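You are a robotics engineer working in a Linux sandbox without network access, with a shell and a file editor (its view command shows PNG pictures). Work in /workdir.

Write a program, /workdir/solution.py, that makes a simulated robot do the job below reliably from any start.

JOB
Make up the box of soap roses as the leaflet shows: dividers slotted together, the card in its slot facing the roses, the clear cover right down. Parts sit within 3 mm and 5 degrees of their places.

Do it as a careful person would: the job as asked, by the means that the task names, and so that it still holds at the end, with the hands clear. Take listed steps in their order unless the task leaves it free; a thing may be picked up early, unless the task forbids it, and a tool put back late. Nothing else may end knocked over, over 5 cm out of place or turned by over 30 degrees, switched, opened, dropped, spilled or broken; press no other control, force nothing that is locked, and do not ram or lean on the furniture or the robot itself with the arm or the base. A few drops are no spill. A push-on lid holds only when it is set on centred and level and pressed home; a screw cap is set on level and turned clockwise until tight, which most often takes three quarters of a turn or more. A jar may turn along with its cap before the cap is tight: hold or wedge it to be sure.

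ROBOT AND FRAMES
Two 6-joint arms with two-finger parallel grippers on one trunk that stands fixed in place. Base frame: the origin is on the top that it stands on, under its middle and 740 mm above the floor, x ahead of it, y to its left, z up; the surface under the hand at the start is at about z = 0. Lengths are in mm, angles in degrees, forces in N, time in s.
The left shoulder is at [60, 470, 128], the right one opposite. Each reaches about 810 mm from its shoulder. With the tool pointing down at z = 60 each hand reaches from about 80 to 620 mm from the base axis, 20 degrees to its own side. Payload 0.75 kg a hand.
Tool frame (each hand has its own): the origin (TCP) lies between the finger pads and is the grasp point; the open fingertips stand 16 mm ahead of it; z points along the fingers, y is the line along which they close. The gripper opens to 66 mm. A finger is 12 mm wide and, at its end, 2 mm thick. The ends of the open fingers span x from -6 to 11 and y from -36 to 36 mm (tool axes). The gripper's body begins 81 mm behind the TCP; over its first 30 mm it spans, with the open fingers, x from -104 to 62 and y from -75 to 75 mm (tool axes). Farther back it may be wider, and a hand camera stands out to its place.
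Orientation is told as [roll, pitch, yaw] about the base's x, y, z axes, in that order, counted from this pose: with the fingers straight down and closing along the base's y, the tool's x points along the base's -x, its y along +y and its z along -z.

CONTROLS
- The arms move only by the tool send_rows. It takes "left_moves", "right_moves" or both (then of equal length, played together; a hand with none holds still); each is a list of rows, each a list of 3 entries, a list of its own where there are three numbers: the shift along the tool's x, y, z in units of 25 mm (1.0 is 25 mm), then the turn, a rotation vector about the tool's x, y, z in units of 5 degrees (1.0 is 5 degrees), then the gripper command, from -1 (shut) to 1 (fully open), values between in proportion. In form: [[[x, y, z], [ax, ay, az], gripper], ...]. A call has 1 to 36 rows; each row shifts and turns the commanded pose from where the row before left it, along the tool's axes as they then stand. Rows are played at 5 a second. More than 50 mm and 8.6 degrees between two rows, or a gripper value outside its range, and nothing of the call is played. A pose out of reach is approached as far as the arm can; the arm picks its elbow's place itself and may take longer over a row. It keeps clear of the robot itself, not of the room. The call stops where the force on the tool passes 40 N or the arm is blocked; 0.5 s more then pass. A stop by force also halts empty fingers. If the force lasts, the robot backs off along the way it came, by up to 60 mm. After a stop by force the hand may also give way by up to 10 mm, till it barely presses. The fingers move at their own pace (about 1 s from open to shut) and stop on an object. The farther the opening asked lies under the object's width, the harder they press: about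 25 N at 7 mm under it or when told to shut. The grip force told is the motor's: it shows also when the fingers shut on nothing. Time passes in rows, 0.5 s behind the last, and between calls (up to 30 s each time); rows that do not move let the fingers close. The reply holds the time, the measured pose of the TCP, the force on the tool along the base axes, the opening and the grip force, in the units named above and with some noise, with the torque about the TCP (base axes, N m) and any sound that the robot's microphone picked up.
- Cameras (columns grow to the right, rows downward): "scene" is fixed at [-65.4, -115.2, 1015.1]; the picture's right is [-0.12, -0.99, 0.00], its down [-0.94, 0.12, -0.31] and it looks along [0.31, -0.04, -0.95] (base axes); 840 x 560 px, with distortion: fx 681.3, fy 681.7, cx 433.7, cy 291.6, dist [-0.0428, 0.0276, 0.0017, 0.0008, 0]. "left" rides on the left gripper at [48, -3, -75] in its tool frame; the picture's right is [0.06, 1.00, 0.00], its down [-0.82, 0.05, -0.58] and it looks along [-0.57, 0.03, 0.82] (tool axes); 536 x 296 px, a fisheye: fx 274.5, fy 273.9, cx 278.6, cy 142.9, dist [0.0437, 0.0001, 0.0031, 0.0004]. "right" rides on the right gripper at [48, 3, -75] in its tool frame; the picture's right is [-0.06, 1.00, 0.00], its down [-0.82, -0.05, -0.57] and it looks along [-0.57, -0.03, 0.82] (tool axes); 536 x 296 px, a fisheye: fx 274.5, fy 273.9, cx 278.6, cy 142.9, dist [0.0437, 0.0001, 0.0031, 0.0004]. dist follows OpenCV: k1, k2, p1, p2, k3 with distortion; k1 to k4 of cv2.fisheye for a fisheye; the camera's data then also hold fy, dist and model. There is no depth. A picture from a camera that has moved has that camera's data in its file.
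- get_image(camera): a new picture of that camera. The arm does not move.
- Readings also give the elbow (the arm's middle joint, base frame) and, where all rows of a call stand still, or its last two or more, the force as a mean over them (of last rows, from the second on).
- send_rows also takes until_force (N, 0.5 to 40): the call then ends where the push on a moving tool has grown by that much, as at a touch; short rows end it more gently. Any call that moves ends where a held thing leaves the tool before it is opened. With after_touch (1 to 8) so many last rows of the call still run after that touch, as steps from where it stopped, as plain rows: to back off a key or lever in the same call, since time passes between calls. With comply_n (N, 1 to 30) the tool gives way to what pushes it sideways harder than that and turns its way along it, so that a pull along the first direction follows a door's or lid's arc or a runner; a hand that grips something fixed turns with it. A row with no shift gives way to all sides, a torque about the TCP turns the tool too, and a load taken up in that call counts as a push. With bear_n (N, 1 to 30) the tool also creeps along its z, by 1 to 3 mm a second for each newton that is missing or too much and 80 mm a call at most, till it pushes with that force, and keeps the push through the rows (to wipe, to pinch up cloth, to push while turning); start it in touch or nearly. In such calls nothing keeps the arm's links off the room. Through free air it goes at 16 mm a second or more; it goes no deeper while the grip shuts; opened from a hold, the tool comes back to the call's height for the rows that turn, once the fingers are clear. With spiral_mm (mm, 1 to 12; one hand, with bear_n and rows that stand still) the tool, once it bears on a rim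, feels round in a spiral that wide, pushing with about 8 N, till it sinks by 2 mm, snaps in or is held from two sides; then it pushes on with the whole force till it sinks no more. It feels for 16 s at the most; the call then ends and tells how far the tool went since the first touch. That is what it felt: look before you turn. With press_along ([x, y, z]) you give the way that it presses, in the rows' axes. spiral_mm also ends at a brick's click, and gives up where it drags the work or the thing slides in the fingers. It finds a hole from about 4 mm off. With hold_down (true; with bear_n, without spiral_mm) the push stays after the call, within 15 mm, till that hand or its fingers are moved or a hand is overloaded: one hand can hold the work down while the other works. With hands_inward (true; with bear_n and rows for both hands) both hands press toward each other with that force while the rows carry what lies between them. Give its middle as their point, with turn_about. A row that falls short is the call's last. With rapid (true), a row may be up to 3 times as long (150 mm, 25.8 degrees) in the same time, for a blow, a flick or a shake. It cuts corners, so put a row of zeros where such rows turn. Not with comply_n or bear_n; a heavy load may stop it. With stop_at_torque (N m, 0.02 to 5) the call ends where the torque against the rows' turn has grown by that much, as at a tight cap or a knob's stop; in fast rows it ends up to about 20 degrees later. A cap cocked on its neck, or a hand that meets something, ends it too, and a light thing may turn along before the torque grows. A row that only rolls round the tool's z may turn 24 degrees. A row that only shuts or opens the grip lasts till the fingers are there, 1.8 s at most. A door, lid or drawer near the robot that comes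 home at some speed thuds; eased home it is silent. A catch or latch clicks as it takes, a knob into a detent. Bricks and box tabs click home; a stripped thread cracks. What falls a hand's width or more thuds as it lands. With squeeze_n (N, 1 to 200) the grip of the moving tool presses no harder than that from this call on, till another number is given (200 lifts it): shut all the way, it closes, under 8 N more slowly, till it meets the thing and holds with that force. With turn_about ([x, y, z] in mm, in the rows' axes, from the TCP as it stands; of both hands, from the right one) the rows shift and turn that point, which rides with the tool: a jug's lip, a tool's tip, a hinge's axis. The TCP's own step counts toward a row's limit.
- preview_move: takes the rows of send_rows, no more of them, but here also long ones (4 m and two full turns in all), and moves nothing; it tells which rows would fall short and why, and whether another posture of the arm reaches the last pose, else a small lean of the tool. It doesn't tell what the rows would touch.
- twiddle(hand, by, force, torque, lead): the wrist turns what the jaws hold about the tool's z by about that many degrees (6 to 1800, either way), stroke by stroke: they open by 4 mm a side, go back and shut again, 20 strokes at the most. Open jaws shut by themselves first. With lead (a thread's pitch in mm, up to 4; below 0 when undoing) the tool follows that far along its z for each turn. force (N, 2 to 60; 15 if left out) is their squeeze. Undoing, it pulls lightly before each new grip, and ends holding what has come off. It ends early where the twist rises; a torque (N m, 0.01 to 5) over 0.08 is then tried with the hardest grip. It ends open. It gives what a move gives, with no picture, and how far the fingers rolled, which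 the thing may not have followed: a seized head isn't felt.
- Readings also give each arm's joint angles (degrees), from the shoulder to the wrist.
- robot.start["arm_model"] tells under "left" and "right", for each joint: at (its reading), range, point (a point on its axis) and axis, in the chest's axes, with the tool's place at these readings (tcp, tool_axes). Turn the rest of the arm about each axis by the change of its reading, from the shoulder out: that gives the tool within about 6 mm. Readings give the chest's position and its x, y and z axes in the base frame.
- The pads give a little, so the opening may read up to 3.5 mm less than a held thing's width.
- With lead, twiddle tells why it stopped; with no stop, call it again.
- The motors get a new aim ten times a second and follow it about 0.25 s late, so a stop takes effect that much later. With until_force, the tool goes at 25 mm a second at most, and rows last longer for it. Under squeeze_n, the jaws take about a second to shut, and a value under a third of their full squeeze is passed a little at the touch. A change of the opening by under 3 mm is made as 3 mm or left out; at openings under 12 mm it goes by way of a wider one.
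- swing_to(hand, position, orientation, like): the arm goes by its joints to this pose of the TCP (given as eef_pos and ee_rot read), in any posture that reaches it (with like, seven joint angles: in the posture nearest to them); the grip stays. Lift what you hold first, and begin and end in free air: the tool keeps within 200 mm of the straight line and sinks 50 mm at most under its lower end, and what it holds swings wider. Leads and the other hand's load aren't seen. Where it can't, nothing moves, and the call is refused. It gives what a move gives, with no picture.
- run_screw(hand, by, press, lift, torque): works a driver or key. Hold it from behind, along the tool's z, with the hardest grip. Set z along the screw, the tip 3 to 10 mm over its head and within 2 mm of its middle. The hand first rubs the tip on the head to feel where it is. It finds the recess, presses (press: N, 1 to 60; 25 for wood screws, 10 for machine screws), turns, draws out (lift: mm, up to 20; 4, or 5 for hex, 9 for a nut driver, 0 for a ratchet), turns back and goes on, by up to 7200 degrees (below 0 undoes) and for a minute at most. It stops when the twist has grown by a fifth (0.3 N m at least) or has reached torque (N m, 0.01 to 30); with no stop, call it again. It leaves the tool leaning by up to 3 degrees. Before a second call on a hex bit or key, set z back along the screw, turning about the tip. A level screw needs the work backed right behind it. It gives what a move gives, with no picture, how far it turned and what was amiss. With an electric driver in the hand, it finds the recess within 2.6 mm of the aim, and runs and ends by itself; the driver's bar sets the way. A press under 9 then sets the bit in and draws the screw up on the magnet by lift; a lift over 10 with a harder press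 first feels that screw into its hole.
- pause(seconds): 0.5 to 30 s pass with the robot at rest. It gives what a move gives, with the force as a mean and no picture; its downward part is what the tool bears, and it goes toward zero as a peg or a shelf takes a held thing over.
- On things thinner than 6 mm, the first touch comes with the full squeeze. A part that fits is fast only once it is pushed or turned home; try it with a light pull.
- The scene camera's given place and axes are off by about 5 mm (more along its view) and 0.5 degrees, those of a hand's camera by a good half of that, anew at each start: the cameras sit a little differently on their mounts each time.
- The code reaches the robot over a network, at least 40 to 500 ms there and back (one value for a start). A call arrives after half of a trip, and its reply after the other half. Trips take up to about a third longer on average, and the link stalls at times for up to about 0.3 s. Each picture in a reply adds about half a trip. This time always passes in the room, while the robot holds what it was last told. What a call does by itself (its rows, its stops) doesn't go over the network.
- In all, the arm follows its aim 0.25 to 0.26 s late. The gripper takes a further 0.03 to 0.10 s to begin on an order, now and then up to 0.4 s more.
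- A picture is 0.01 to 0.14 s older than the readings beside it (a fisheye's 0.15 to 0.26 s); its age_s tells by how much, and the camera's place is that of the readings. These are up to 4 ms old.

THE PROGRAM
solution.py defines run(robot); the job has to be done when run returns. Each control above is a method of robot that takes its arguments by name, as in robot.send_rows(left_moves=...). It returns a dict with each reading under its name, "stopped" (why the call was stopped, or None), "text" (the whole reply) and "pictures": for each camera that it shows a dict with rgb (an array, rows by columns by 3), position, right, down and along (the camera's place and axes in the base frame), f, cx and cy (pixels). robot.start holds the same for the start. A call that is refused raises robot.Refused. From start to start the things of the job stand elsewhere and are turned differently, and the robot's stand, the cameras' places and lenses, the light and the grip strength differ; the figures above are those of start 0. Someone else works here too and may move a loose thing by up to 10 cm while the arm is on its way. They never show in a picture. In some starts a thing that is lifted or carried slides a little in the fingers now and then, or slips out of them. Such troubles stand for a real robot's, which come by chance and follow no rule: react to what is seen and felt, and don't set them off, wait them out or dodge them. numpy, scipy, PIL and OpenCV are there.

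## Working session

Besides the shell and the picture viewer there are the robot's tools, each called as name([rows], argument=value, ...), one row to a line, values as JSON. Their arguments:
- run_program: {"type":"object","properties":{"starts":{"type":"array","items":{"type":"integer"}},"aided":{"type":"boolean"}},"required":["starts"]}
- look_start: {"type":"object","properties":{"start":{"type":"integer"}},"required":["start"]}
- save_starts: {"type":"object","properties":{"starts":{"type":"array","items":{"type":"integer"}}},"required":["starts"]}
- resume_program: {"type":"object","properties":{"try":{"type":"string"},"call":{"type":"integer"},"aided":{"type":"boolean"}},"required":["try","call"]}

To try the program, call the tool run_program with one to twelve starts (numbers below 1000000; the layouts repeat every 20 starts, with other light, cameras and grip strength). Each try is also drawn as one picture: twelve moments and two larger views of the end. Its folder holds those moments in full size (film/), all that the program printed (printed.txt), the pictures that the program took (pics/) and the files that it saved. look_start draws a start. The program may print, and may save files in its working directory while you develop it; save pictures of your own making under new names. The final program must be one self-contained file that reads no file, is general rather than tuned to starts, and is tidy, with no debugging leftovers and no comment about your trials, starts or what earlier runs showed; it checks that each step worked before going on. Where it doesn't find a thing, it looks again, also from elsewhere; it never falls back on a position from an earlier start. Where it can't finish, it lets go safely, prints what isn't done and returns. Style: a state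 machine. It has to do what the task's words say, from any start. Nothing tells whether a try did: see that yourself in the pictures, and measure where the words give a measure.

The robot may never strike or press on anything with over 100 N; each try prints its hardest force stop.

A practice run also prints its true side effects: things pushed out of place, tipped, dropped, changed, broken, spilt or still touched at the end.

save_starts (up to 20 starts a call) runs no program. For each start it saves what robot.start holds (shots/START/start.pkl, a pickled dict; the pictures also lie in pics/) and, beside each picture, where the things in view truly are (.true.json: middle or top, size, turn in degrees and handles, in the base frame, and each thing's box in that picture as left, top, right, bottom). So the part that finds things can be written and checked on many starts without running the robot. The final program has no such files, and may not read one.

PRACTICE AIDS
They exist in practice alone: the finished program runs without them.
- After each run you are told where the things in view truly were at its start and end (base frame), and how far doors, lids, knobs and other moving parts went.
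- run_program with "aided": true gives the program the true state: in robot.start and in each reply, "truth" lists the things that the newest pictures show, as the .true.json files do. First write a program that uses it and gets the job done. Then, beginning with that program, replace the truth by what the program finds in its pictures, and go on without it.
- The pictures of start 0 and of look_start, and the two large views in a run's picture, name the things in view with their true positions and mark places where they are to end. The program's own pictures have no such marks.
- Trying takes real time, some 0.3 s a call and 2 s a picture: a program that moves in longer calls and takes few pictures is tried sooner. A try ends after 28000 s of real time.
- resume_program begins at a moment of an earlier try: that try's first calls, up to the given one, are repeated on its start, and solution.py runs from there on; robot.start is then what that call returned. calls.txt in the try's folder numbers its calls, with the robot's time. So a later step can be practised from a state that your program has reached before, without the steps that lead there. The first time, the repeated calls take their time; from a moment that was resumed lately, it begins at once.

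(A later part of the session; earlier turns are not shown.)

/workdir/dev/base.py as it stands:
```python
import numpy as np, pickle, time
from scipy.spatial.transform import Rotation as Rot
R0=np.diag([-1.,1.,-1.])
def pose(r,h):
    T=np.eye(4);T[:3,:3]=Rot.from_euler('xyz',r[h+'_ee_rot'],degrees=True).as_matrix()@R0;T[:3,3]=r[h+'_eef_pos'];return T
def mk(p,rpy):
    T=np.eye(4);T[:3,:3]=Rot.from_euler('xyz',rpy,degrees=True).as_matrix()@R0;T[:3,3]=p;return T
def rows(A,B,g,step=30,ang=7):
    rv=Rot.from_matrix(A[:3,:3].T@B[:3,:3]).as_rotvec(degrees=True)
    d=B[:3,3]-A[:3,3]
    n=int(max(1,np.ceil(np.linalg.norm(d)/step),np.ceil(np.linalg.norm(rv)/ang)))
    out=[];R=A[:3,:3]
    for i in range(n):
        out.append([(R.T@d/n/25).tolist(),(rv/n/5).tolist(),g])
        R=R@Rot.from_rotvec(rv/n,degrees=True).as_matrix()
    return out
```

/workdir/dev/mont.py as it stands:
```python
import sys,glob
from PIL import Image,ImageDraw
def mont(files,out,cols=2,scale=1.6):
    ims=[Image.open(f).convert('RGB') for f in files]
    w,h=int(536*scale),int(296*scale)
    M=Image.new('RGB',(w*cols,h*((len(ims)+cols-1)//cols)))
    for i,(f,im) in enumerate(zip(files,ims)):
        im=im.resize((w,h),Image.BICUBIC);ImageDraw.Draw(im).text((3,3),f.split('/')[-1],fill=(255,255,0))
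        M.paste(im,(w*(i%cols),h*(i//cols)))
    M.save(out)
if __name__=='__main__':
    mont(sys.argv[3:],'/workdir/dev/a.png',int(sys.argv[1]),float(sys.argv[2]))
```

View /workdir/dev/a.png

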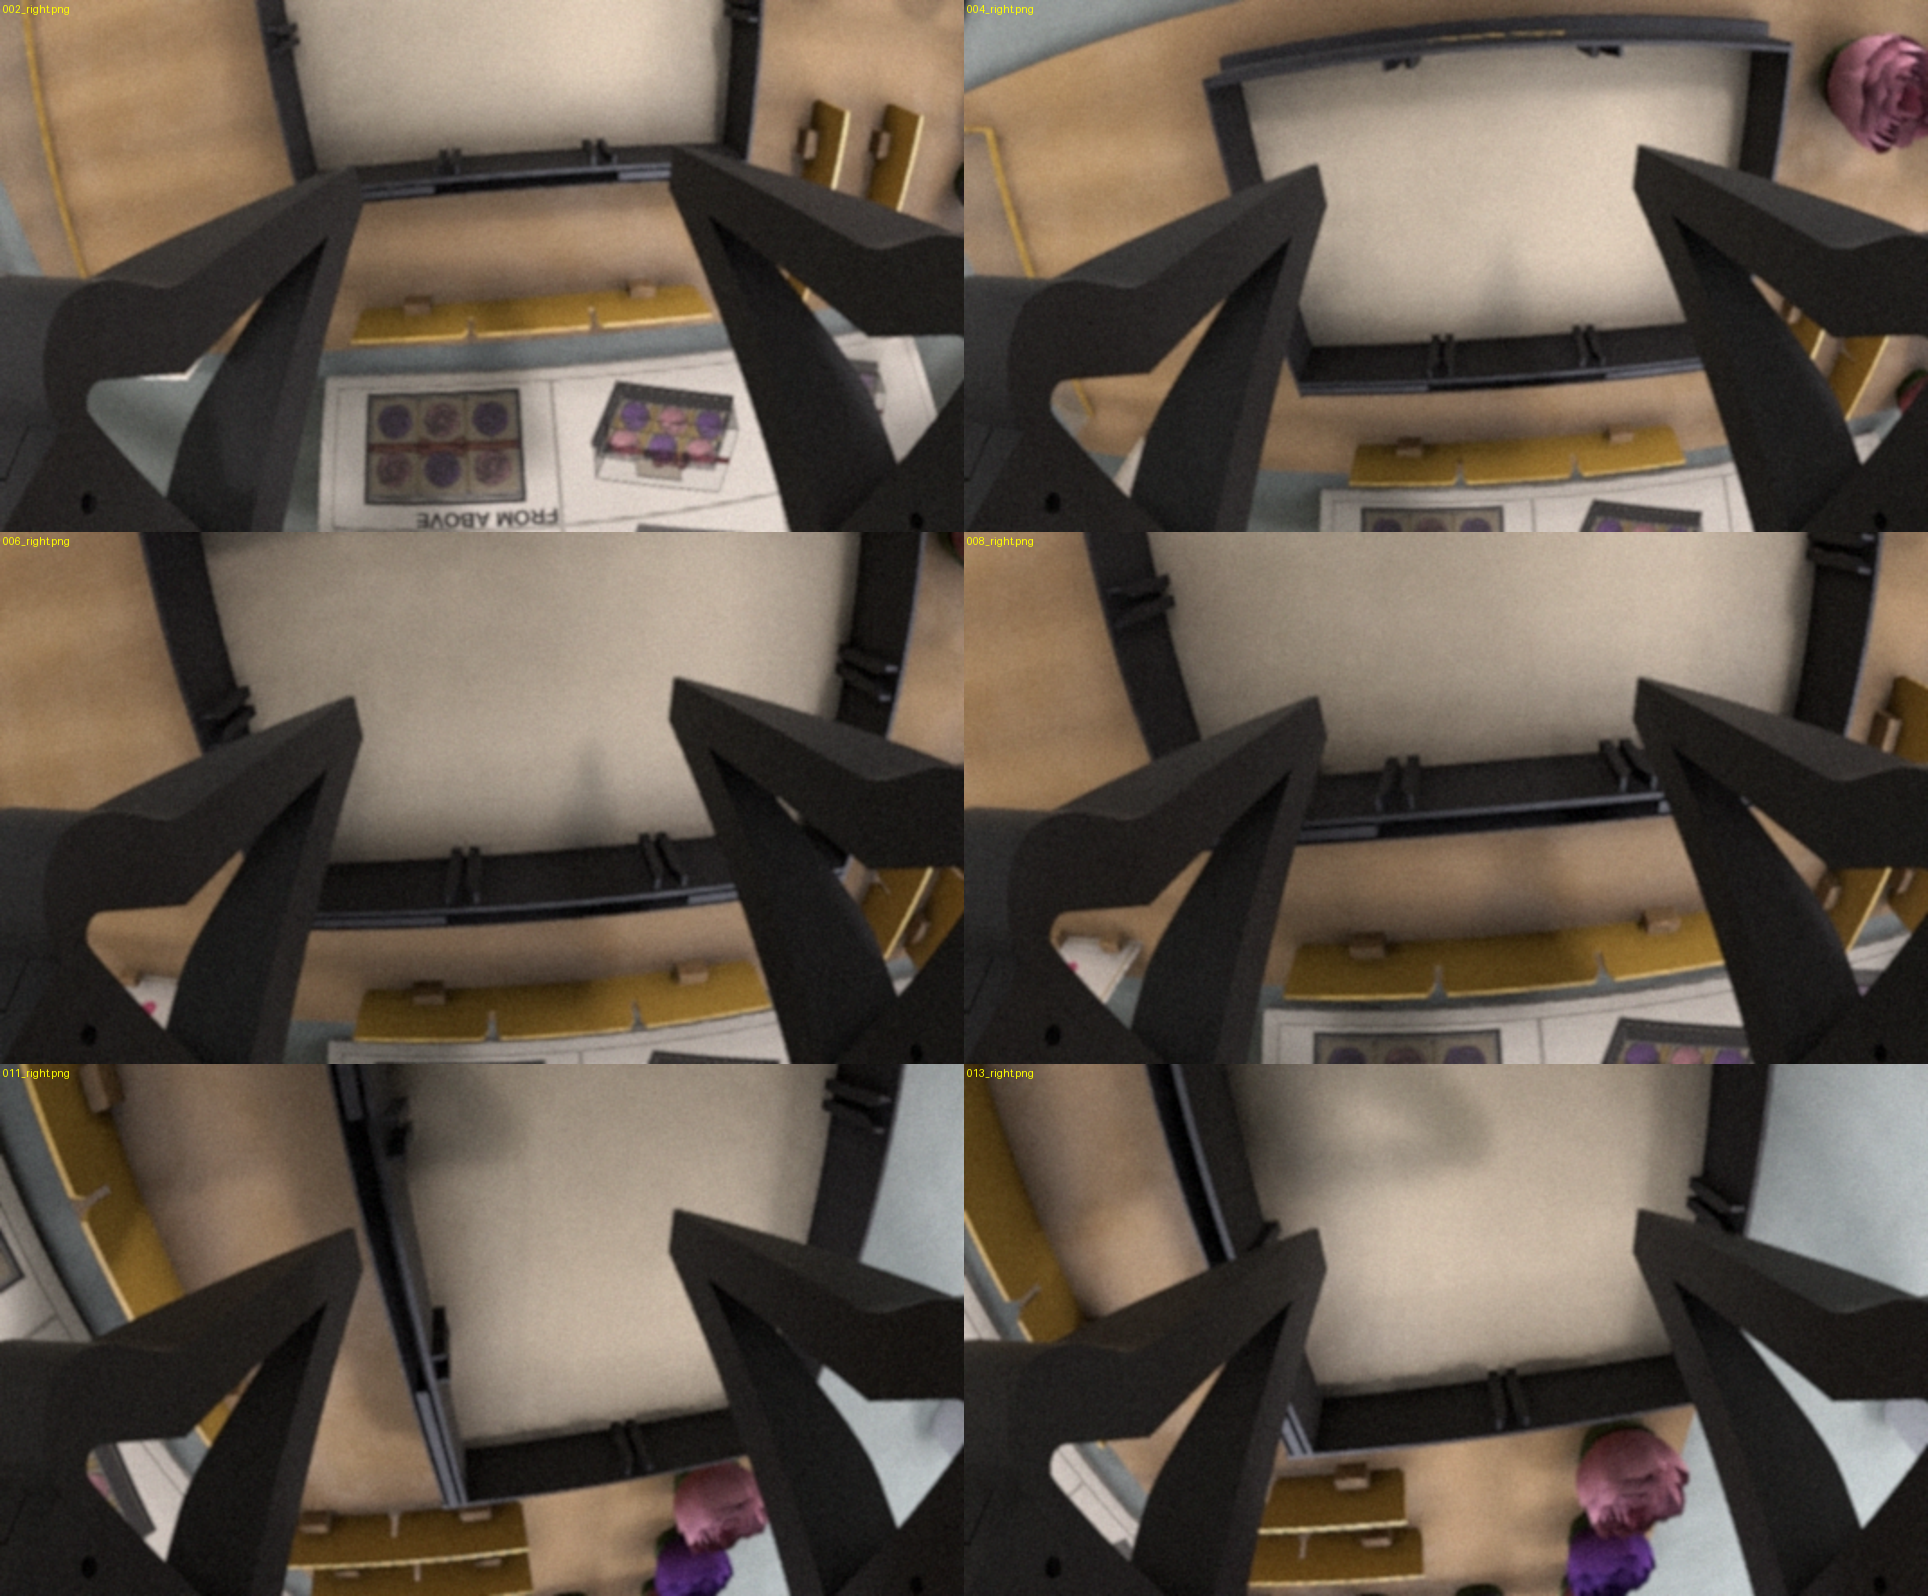

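```bash
cd /workdir; python3 dev/mont.py 2 1.8 $(ls runs/003_start0/pics/0{18,20,22,26,28,30,33,35}_*.png)
```

```text
(no output)
```

View /workdir/dev/a.png

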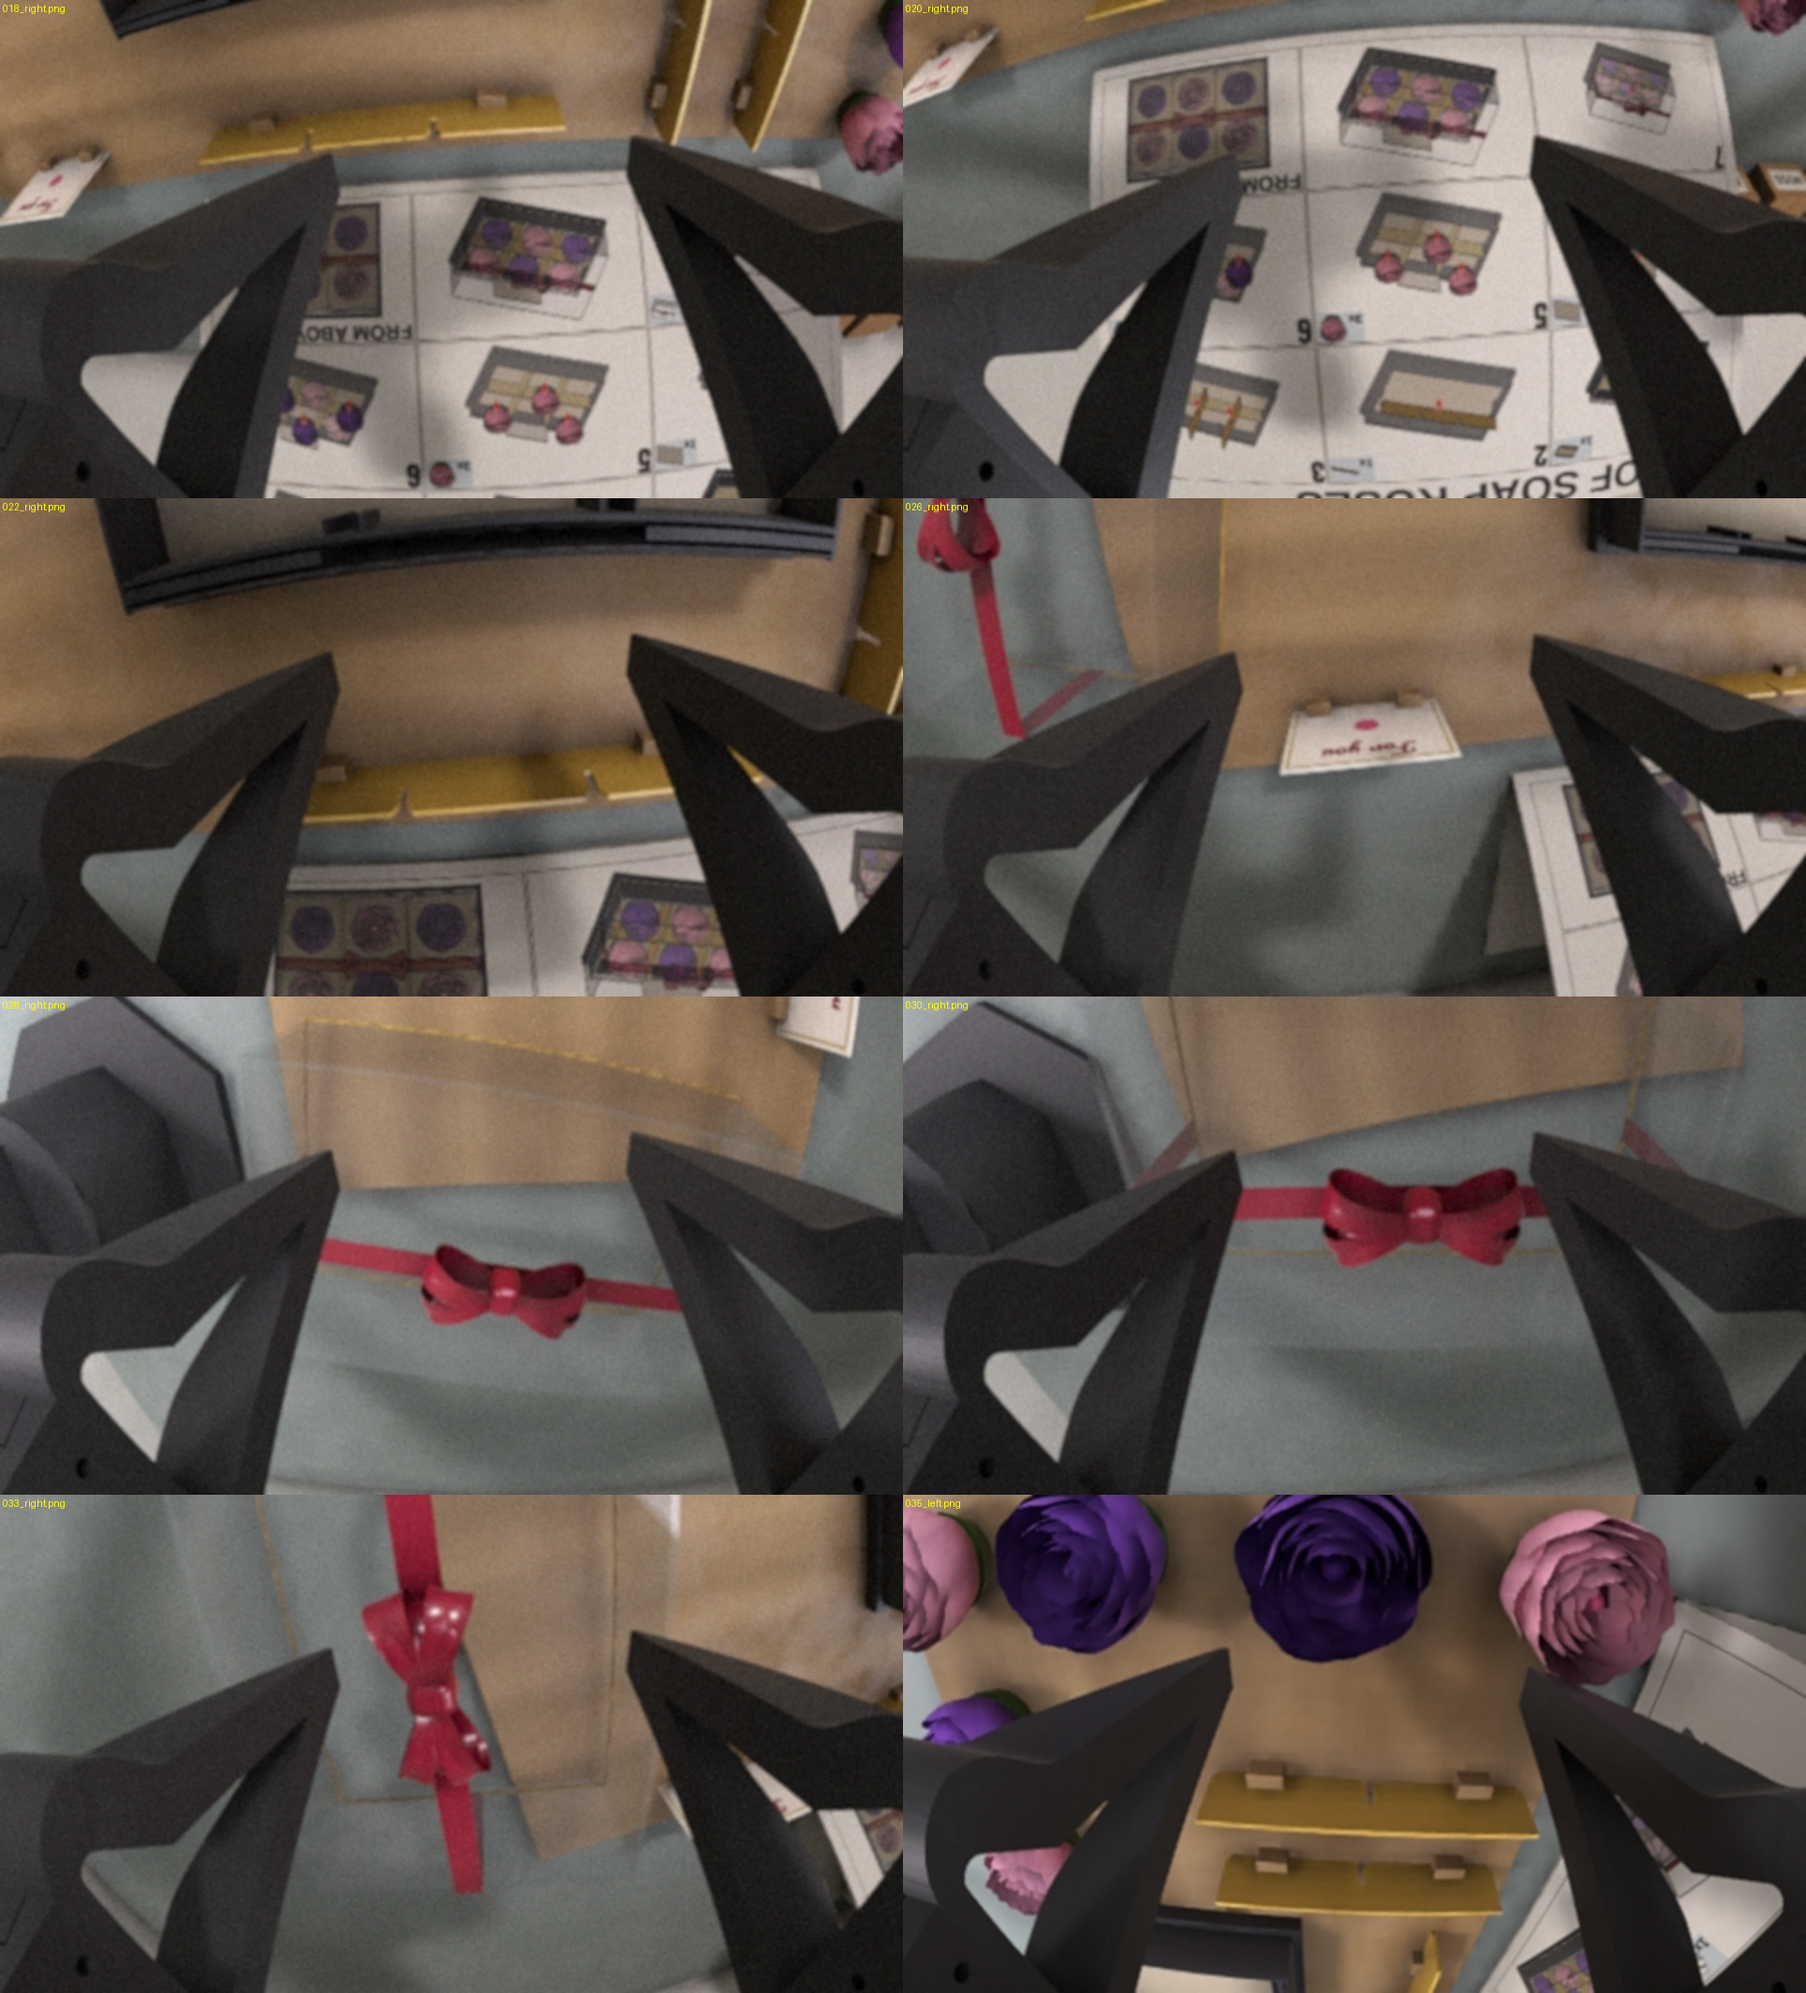

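View /workdir/runs/003_start0/film.png

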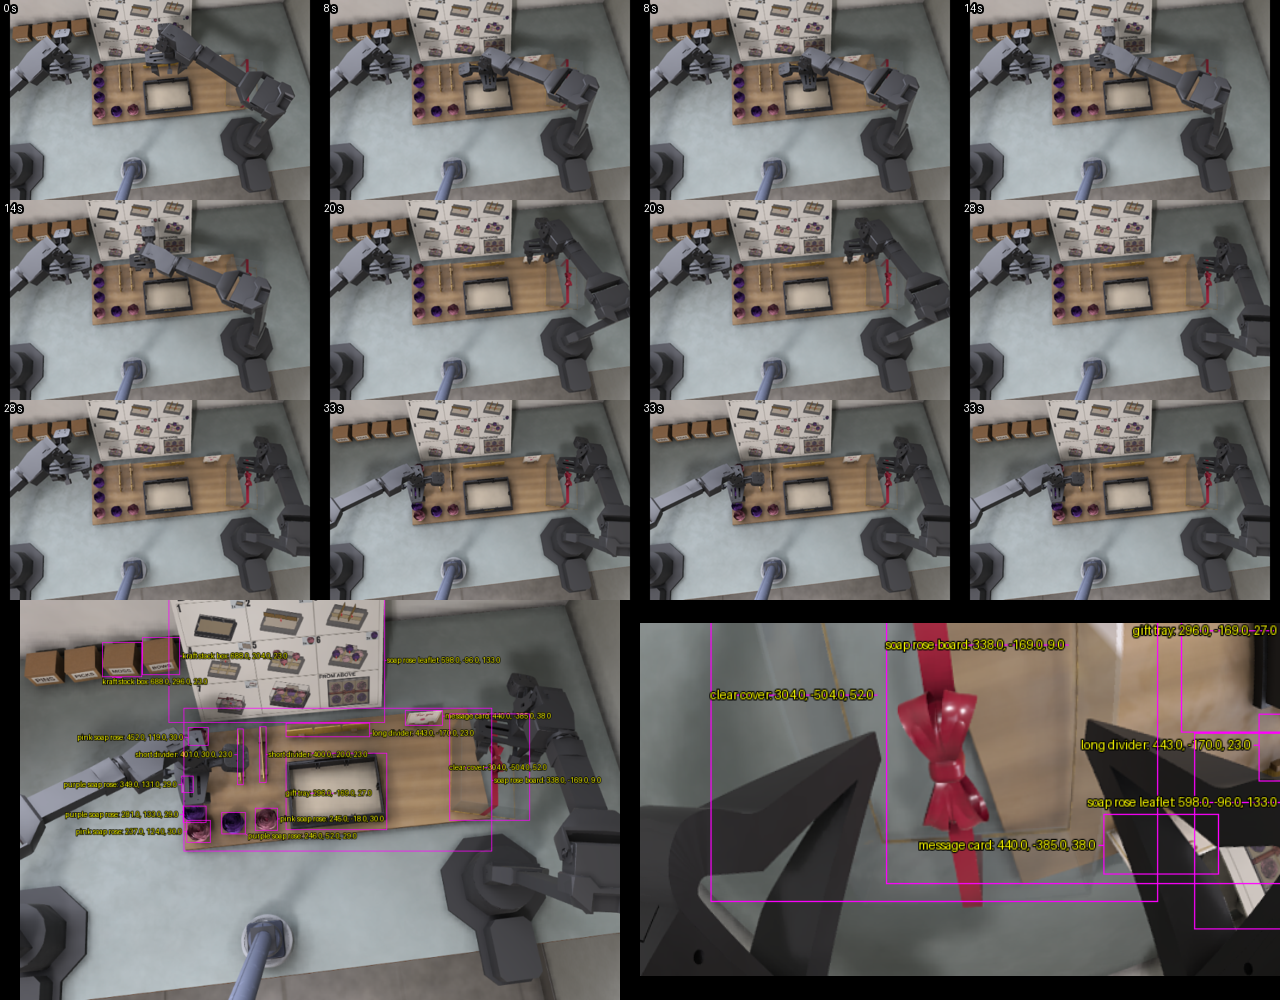

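```bash
cd /workdir; cat > dev/cam.py <<'E'
import numpy as np, cv2, json, glob
from scipy.spatial.transform import Rotation as Rot
def se3(p=(0,0,0),rv=(0,0,0)):
    T=np.eye(4);T[:3,:3]=Rot.from_rotvec(rv,degrees=True).as_matrix();T[:3,3]=p;return T
def inv(T):
    U=np.eye(4);U[:3,:3]=T[:3,:3].T;U[:3,3]=-T[:3,:3].T@T[:3,3];return U
def app(T,P): return np.asarray(P,float)@T[:3,:3].T+T[:3,3]
def log(T): return np.r_[T[:3,3],Rot.from_matrix(T[:3,:3]).as_rotvec(degrees=True)]
class View:
    def __init__(s,d):
        s.rgb=np.asarray(d['rgb']);s.f=np.array([d['f'],d['fy']]);s.c=np.array([d['cx'],d['cy']]);s.k=np.array(d['dist']);s.fish=d['model']=='fisheye'
        s.T=np.eye(4);s.T[:3,:3]=Rot.from_matrix(np.c_[d['right'],d['down'],d['along']]).as_matrix();s.T[:3,3]=d['position']
    def proj(s,P):
        P=np.asarray(P,float);k=s.k
        if s.fish:
            r=np.hypot(P[...,0],P[...,1])+1e-9;t=np.arctan2(r,P[...,2]);t2=t*t
            return P[...,:2]*(t*(1+t2*(k[0]+t2*(k[1]+t2*(k[2]+t2*k[3]))))/r)[...,None]*s.f+s.c
        x=P[...,0]/P[...,2];y=P[...,1]/P[...,2];r2=x*x+y*y;g=1+r2*(k[0]+r2*(k[1]+r2*k[4]))
        return np.stack([x*g+2*k[2]*x*y+k[3]*(r2+2*x*x),y*g+k[2]*(r2+2*y*y)+2*k[3]*x*y],-1)*s.f+s.c
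    def rays(s,uv):
        m=(np.asarray(uv,float)-s.c)/s.f;k=s.k
        r=np.linalg.norm(m,axis=-1)+1e-9;t=r.copy()
        for _ in range(6):
            t2=t*t;t=r/(1+t2*(k[0]+t2*(k[1]+t2*(k[2]+t2*k[3]))))
        return np.concatenate([m*(np.sin(t)/r)[...,None],np.cos(t)[...,None]],-1)
def load(f):
    d=json.load(open(f.replace('.png','.json')));d['rgb']=cv2.imread(f)[...,::-1].copy();return View(d)
def zoom(f,box,s=6,gain=1.0,out='/workdir/dev/a.png',gamma=1.0):
    im=cv2.imread(f).astype(np.float32)/255
    x0,y0,x1,y1=box
    im=cv2.resize(im[y0:y1,x0:x1],None,fx=s,fy=s,interpolation=cv2.INTER_CUBIC)
    im=(np.clip(im*gain,0,1)**gamma*255).astype(np.uint8)
    if out: cv2.imwrite(out,im)
    return im
E
cat dev/base.py > solution.py; cat >> solution.py <<'E'
def run(robot):
    r=robot.start
    cmd={h:pose(r,h) for h in ('left','right')}
    log=[]
    def go(h,p,rpy,g=1,pic=True):
        nonlocal r
        B=mk(p,rpy)
        rr=rows(cmd[h],B,g)+[[[0,0,0],[0,0,0],g]]*2
        for i in range(0,len(rr),36):
            r=robot.send_rows(**{h+'_moves':rr[i:i+36]})
        cmd[h]=B
        e={'h':h,'cmd':B,'r':r}
        if pic: e['pic']=robot.get_image(camera=h)['pictures'][h]
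        log.append(e)
    go('left',[330,250,250],[0,0,0],pic=False)
    for p,rpy,g in [([260,-169,140],[0,0,0],1),([260,-169,140],[0,0,0],0),([260,-169,140],[0,0,0],-0.5),([260,-169,140],[0,0,0],-0.9),([260,-169,140],[0,0,0],-1),
        ([296,-169,80],[0,0,0],-1),([330,-169,75],[0,20,0],-1),([330,-145,62],[0,20,0],1),([345,-169,68],[0,10,0],1),([330,-145,62],[0,-20,0],1),([310,-145,62],[0,-40,0],1),
        ([296,-169,80],[0,0,45],1),([296,-169,80],[0,0,90],-1),([296,-110,66],[0,10,90],1),([296,-110,66],[0,-30,90],1),([296,-130,120],[0,20,90],1),
        ([296,-169,90],[0,0,140],1),([296,-169,90],[0,0,180],1),([250,-145,66],[0,0,180],1),([330,-169,130],[0,0,180],1),
        ([296,-169,130],[0,0,90],1),([296,-169,130],[0,0,0],1),([296,-169,130],[0,0,-45],1),([296,-130,130],[0,0,-90],1),([296,-230,66],[0,0,-90],1),
        ([296,-169,250],[0,25,-60],1),([296,-169,250],[0,25,0],1),([296,-169,250],[0,25,60],1),([220,-240,120],[0,-15,45],1),([200,-169,66],[0,-20,0],1)]:
        go('right',p,rpy,g)
    pickle.dump((robot.start,log),open('log.pkl','wb'))
E
```

```text
(no output)
```

run_program(starts=[0])

```text
start 0: the program ran to its end; ended at 66 s after 61 calls; force stops 0; side effects: none; picture: runs/004_start0/film.png
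truly, at the start (base frame, mm): gift tray middle [296.0, -169.0, 27.0], turned -91.0 degrees; long divider middle [443.0, -170.0, 23.0], turned -91.0 degrees; short divider middle [400.0, -20.0, 23.0], turned -1.0 degrees; short divider middle [401.0, 30.0, 23.0], turned -1.0 degrees; pink soap rose middle [245.0, -18.0, 30.0], turned -91.0 degrees; purple soap rose middle [246.0, 52.0, 29.0], turned -41.0 degrees; pink soap rose middle [247.0, 122.0, 30.0], turned 9.0 degrees; purple soap rose middle [317.0, 121.0, 29.0], turned 59.0 degrees; pink soap rose middle [452.0, 119.0, 30.0], turned 109.0 degrees; purple soap rose middle [385.0, 120.0, 29.0], turned 159.0 degrees; message card middle [440.0, -385.0, 38.0], turned -91.0 degrees; clear cover middle [304.0, -504.0, 52.0], turned -13.0 degrees; soap rose board middle [338.0, -169.0, 9.0], turned -91.0 degrees; soap rose leaflet middle [598.0, -96.0, 133.0], turned -91.0 degrees; kraft stock box middle [688.0, 204.0, 23.0], turned -88.0 degrees
truly, at the end (base frame, mm): gift tray middle [296.0, -169.0, 27.0], turned -91.0 degrees; long divider middle [443.0, -170.0, 23.0], turned -91.0 degrees; short divider middle [400.0, -20.0, 23.0], turned -1.0 degrees; short divider middle [401.0, 30.0, 23.0], turned -1.0 degrees; pink soap rose middle [245.0, -18.0, 30.0], turned -91.0 degrees; purple soap rose middle [246.0, 52.0, 29.0], turned -41.0 degrees; pink soap rose middle [247.0, 122.0, 30.0], turned 9.0 degrees; purple soap rose middle [317.0, 121.0, 29.0], turned 59.0 degrees; pink soap rose middle [452.0, 119.0, 30.0], turned 109.0 degrees; purple soap rose middle [385.0, 120.0, 29.0], turned 159.0 degrees; message card middle [440.0, -385.0, 38.0], turned -91.0 degrees; clear cover middle [304.0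, -504.0, 52.0], turned -13.0 degrees; soap rose board middle [338.0, -169.0, 9.0], turned -91.0 degrees; soap rose leaflet middle [598.0, -96.0, 133.0], turned -91.0 degrees; kraft stock box middle [688.0, 204.0, 23.0], turned -88.0 degrees; kraft stock box middle [688.0, 296.0, 23.0], turned -94.0 degrees
```

```bash
cd /workdir; ls runs/004_start0; python3 dev/mont.py 4 0.9 $(ls runs/004_start0/pics/*_right.png | tail -30)
```

```text
calls.txt
film
film.png
log.pkl
pics
printed.txt
solution.py
```

View /workdir/dev/a.png

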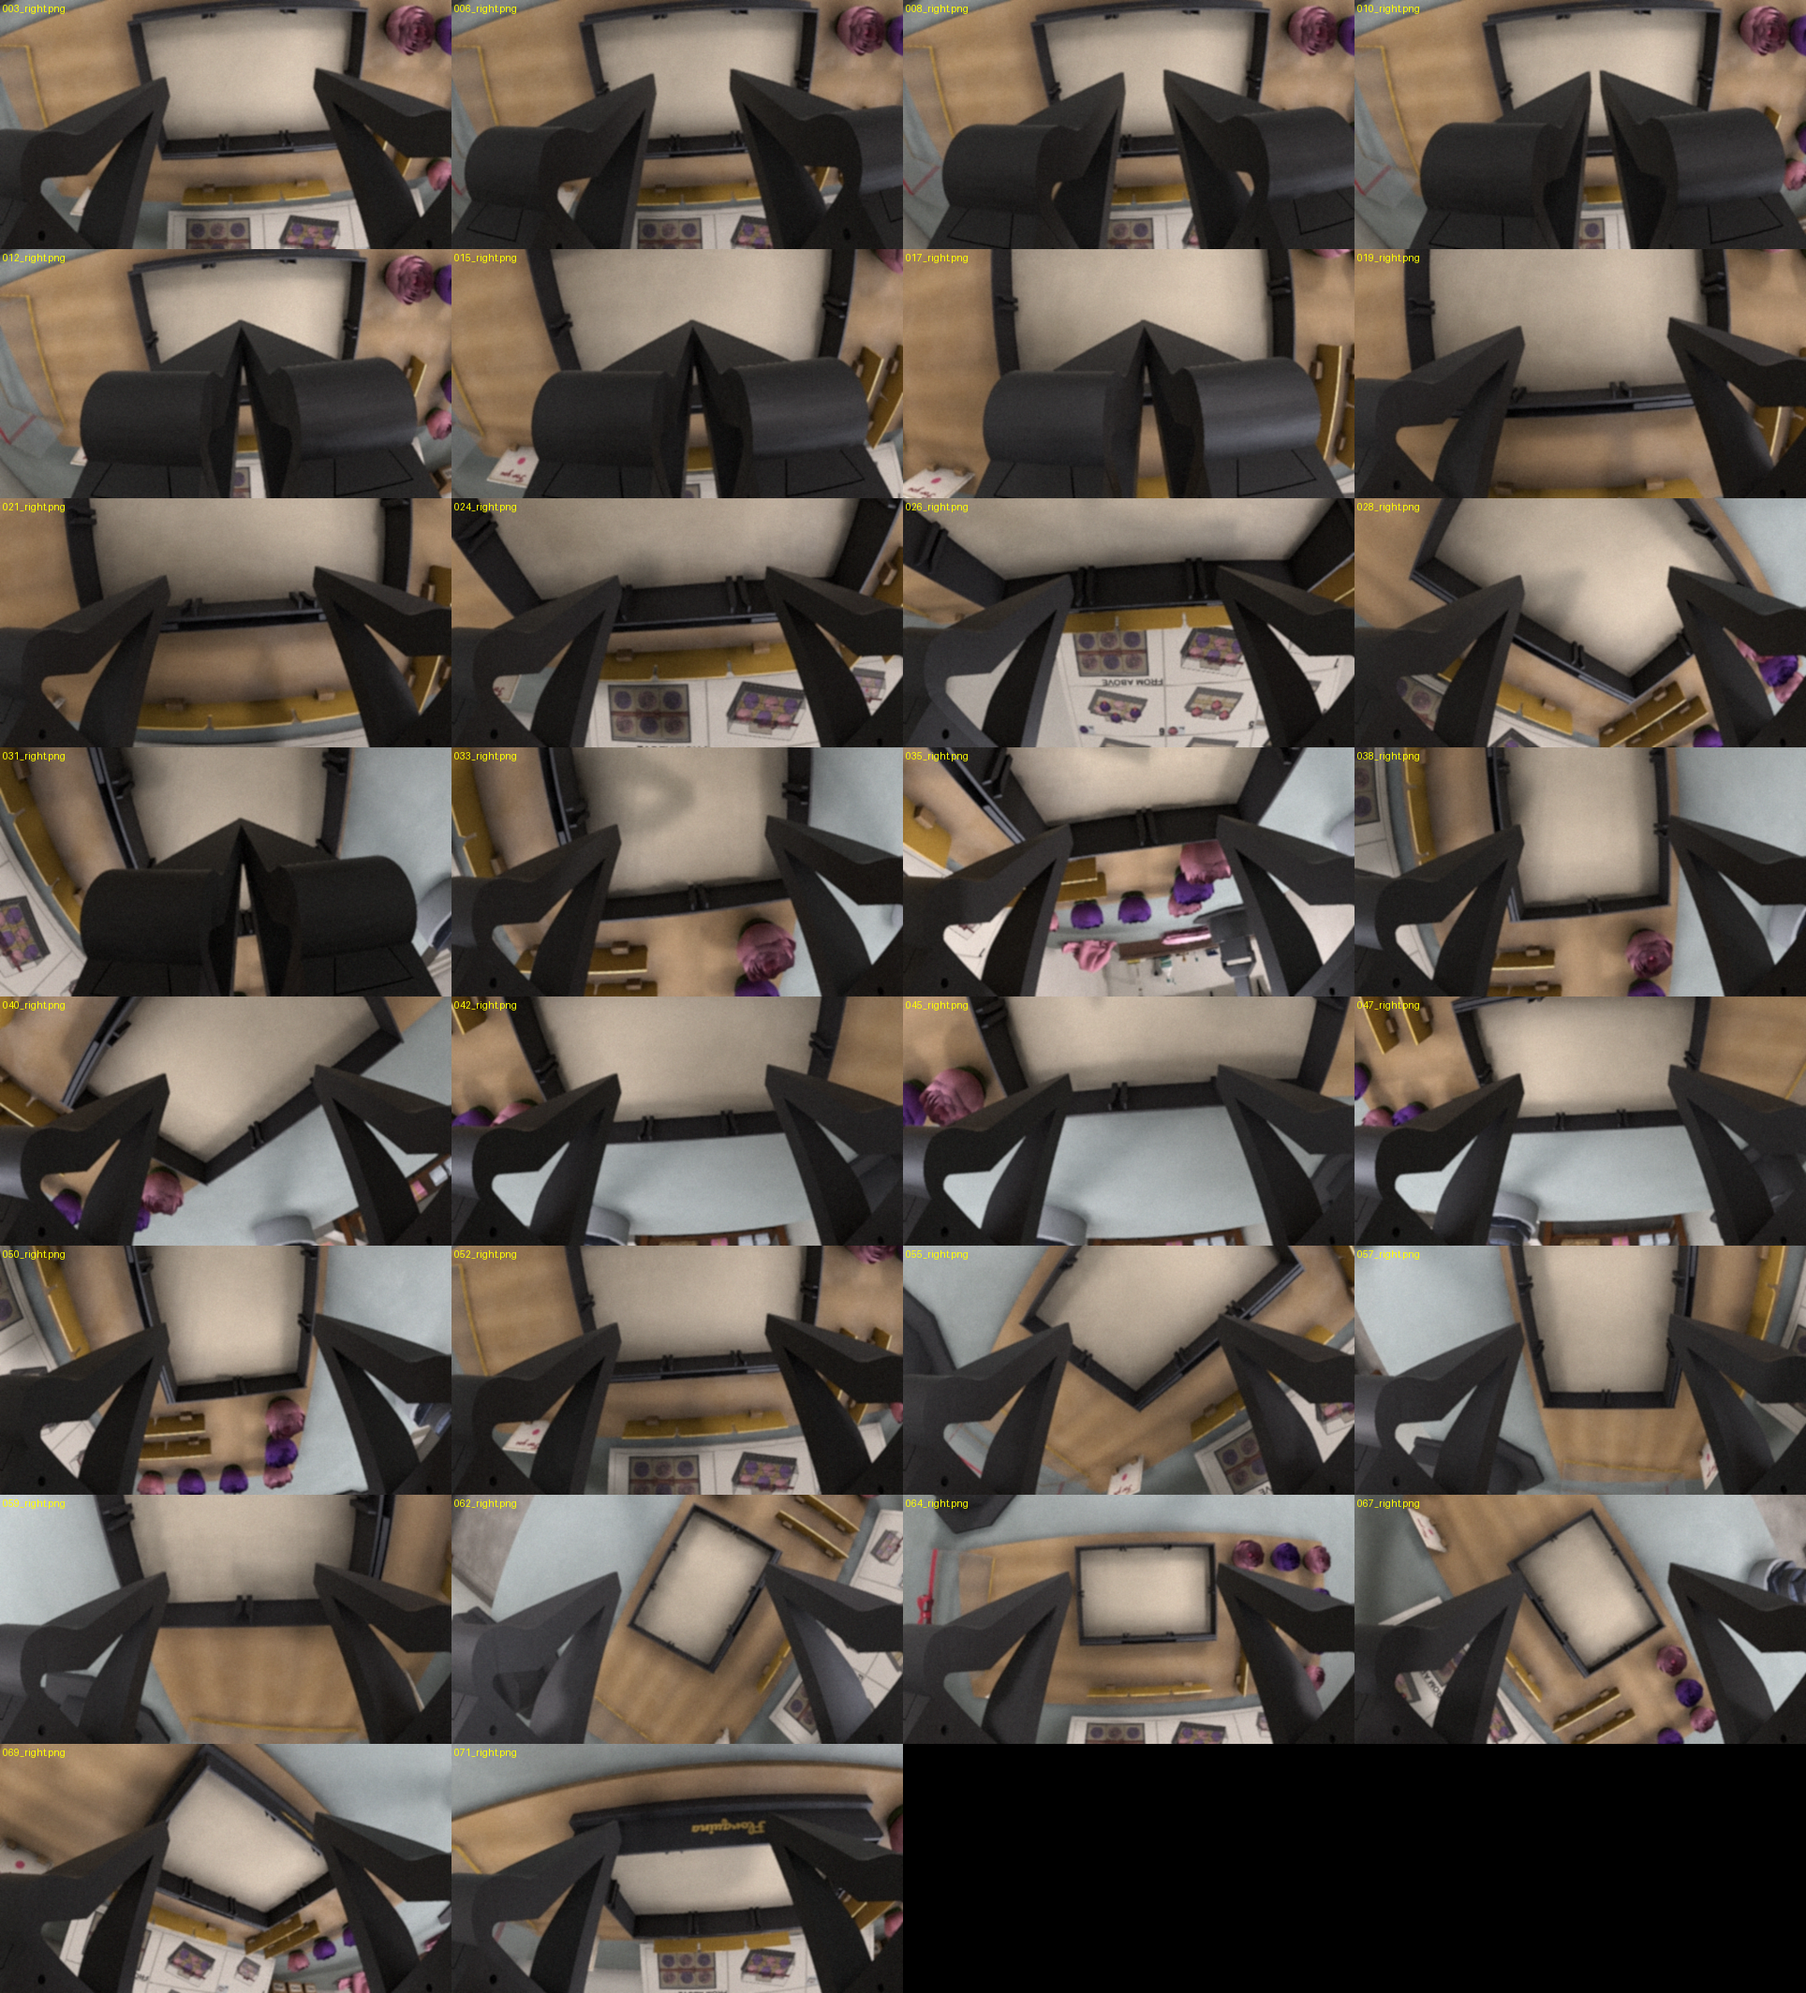

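```bash
cd /workdir; python3 -c "
import sys;sys.path.insert(0,'dev')
from cam import *
p='runs/004_start0/pics/'
a=zoom(p+'021_right.png',(180,95,400,170),8,3.0,None,0.8)
b=zoom(p+'024_right.png',(180,80,400,165),8,3.0,None,0.8)
c=zoom(p+'026_right.png',(180,60,400,150),8,3.0,None,0.8)
cv2.imwrite('dev/a.png',np.vstack([a,b,c]))
"
```

```text
(no output)
```

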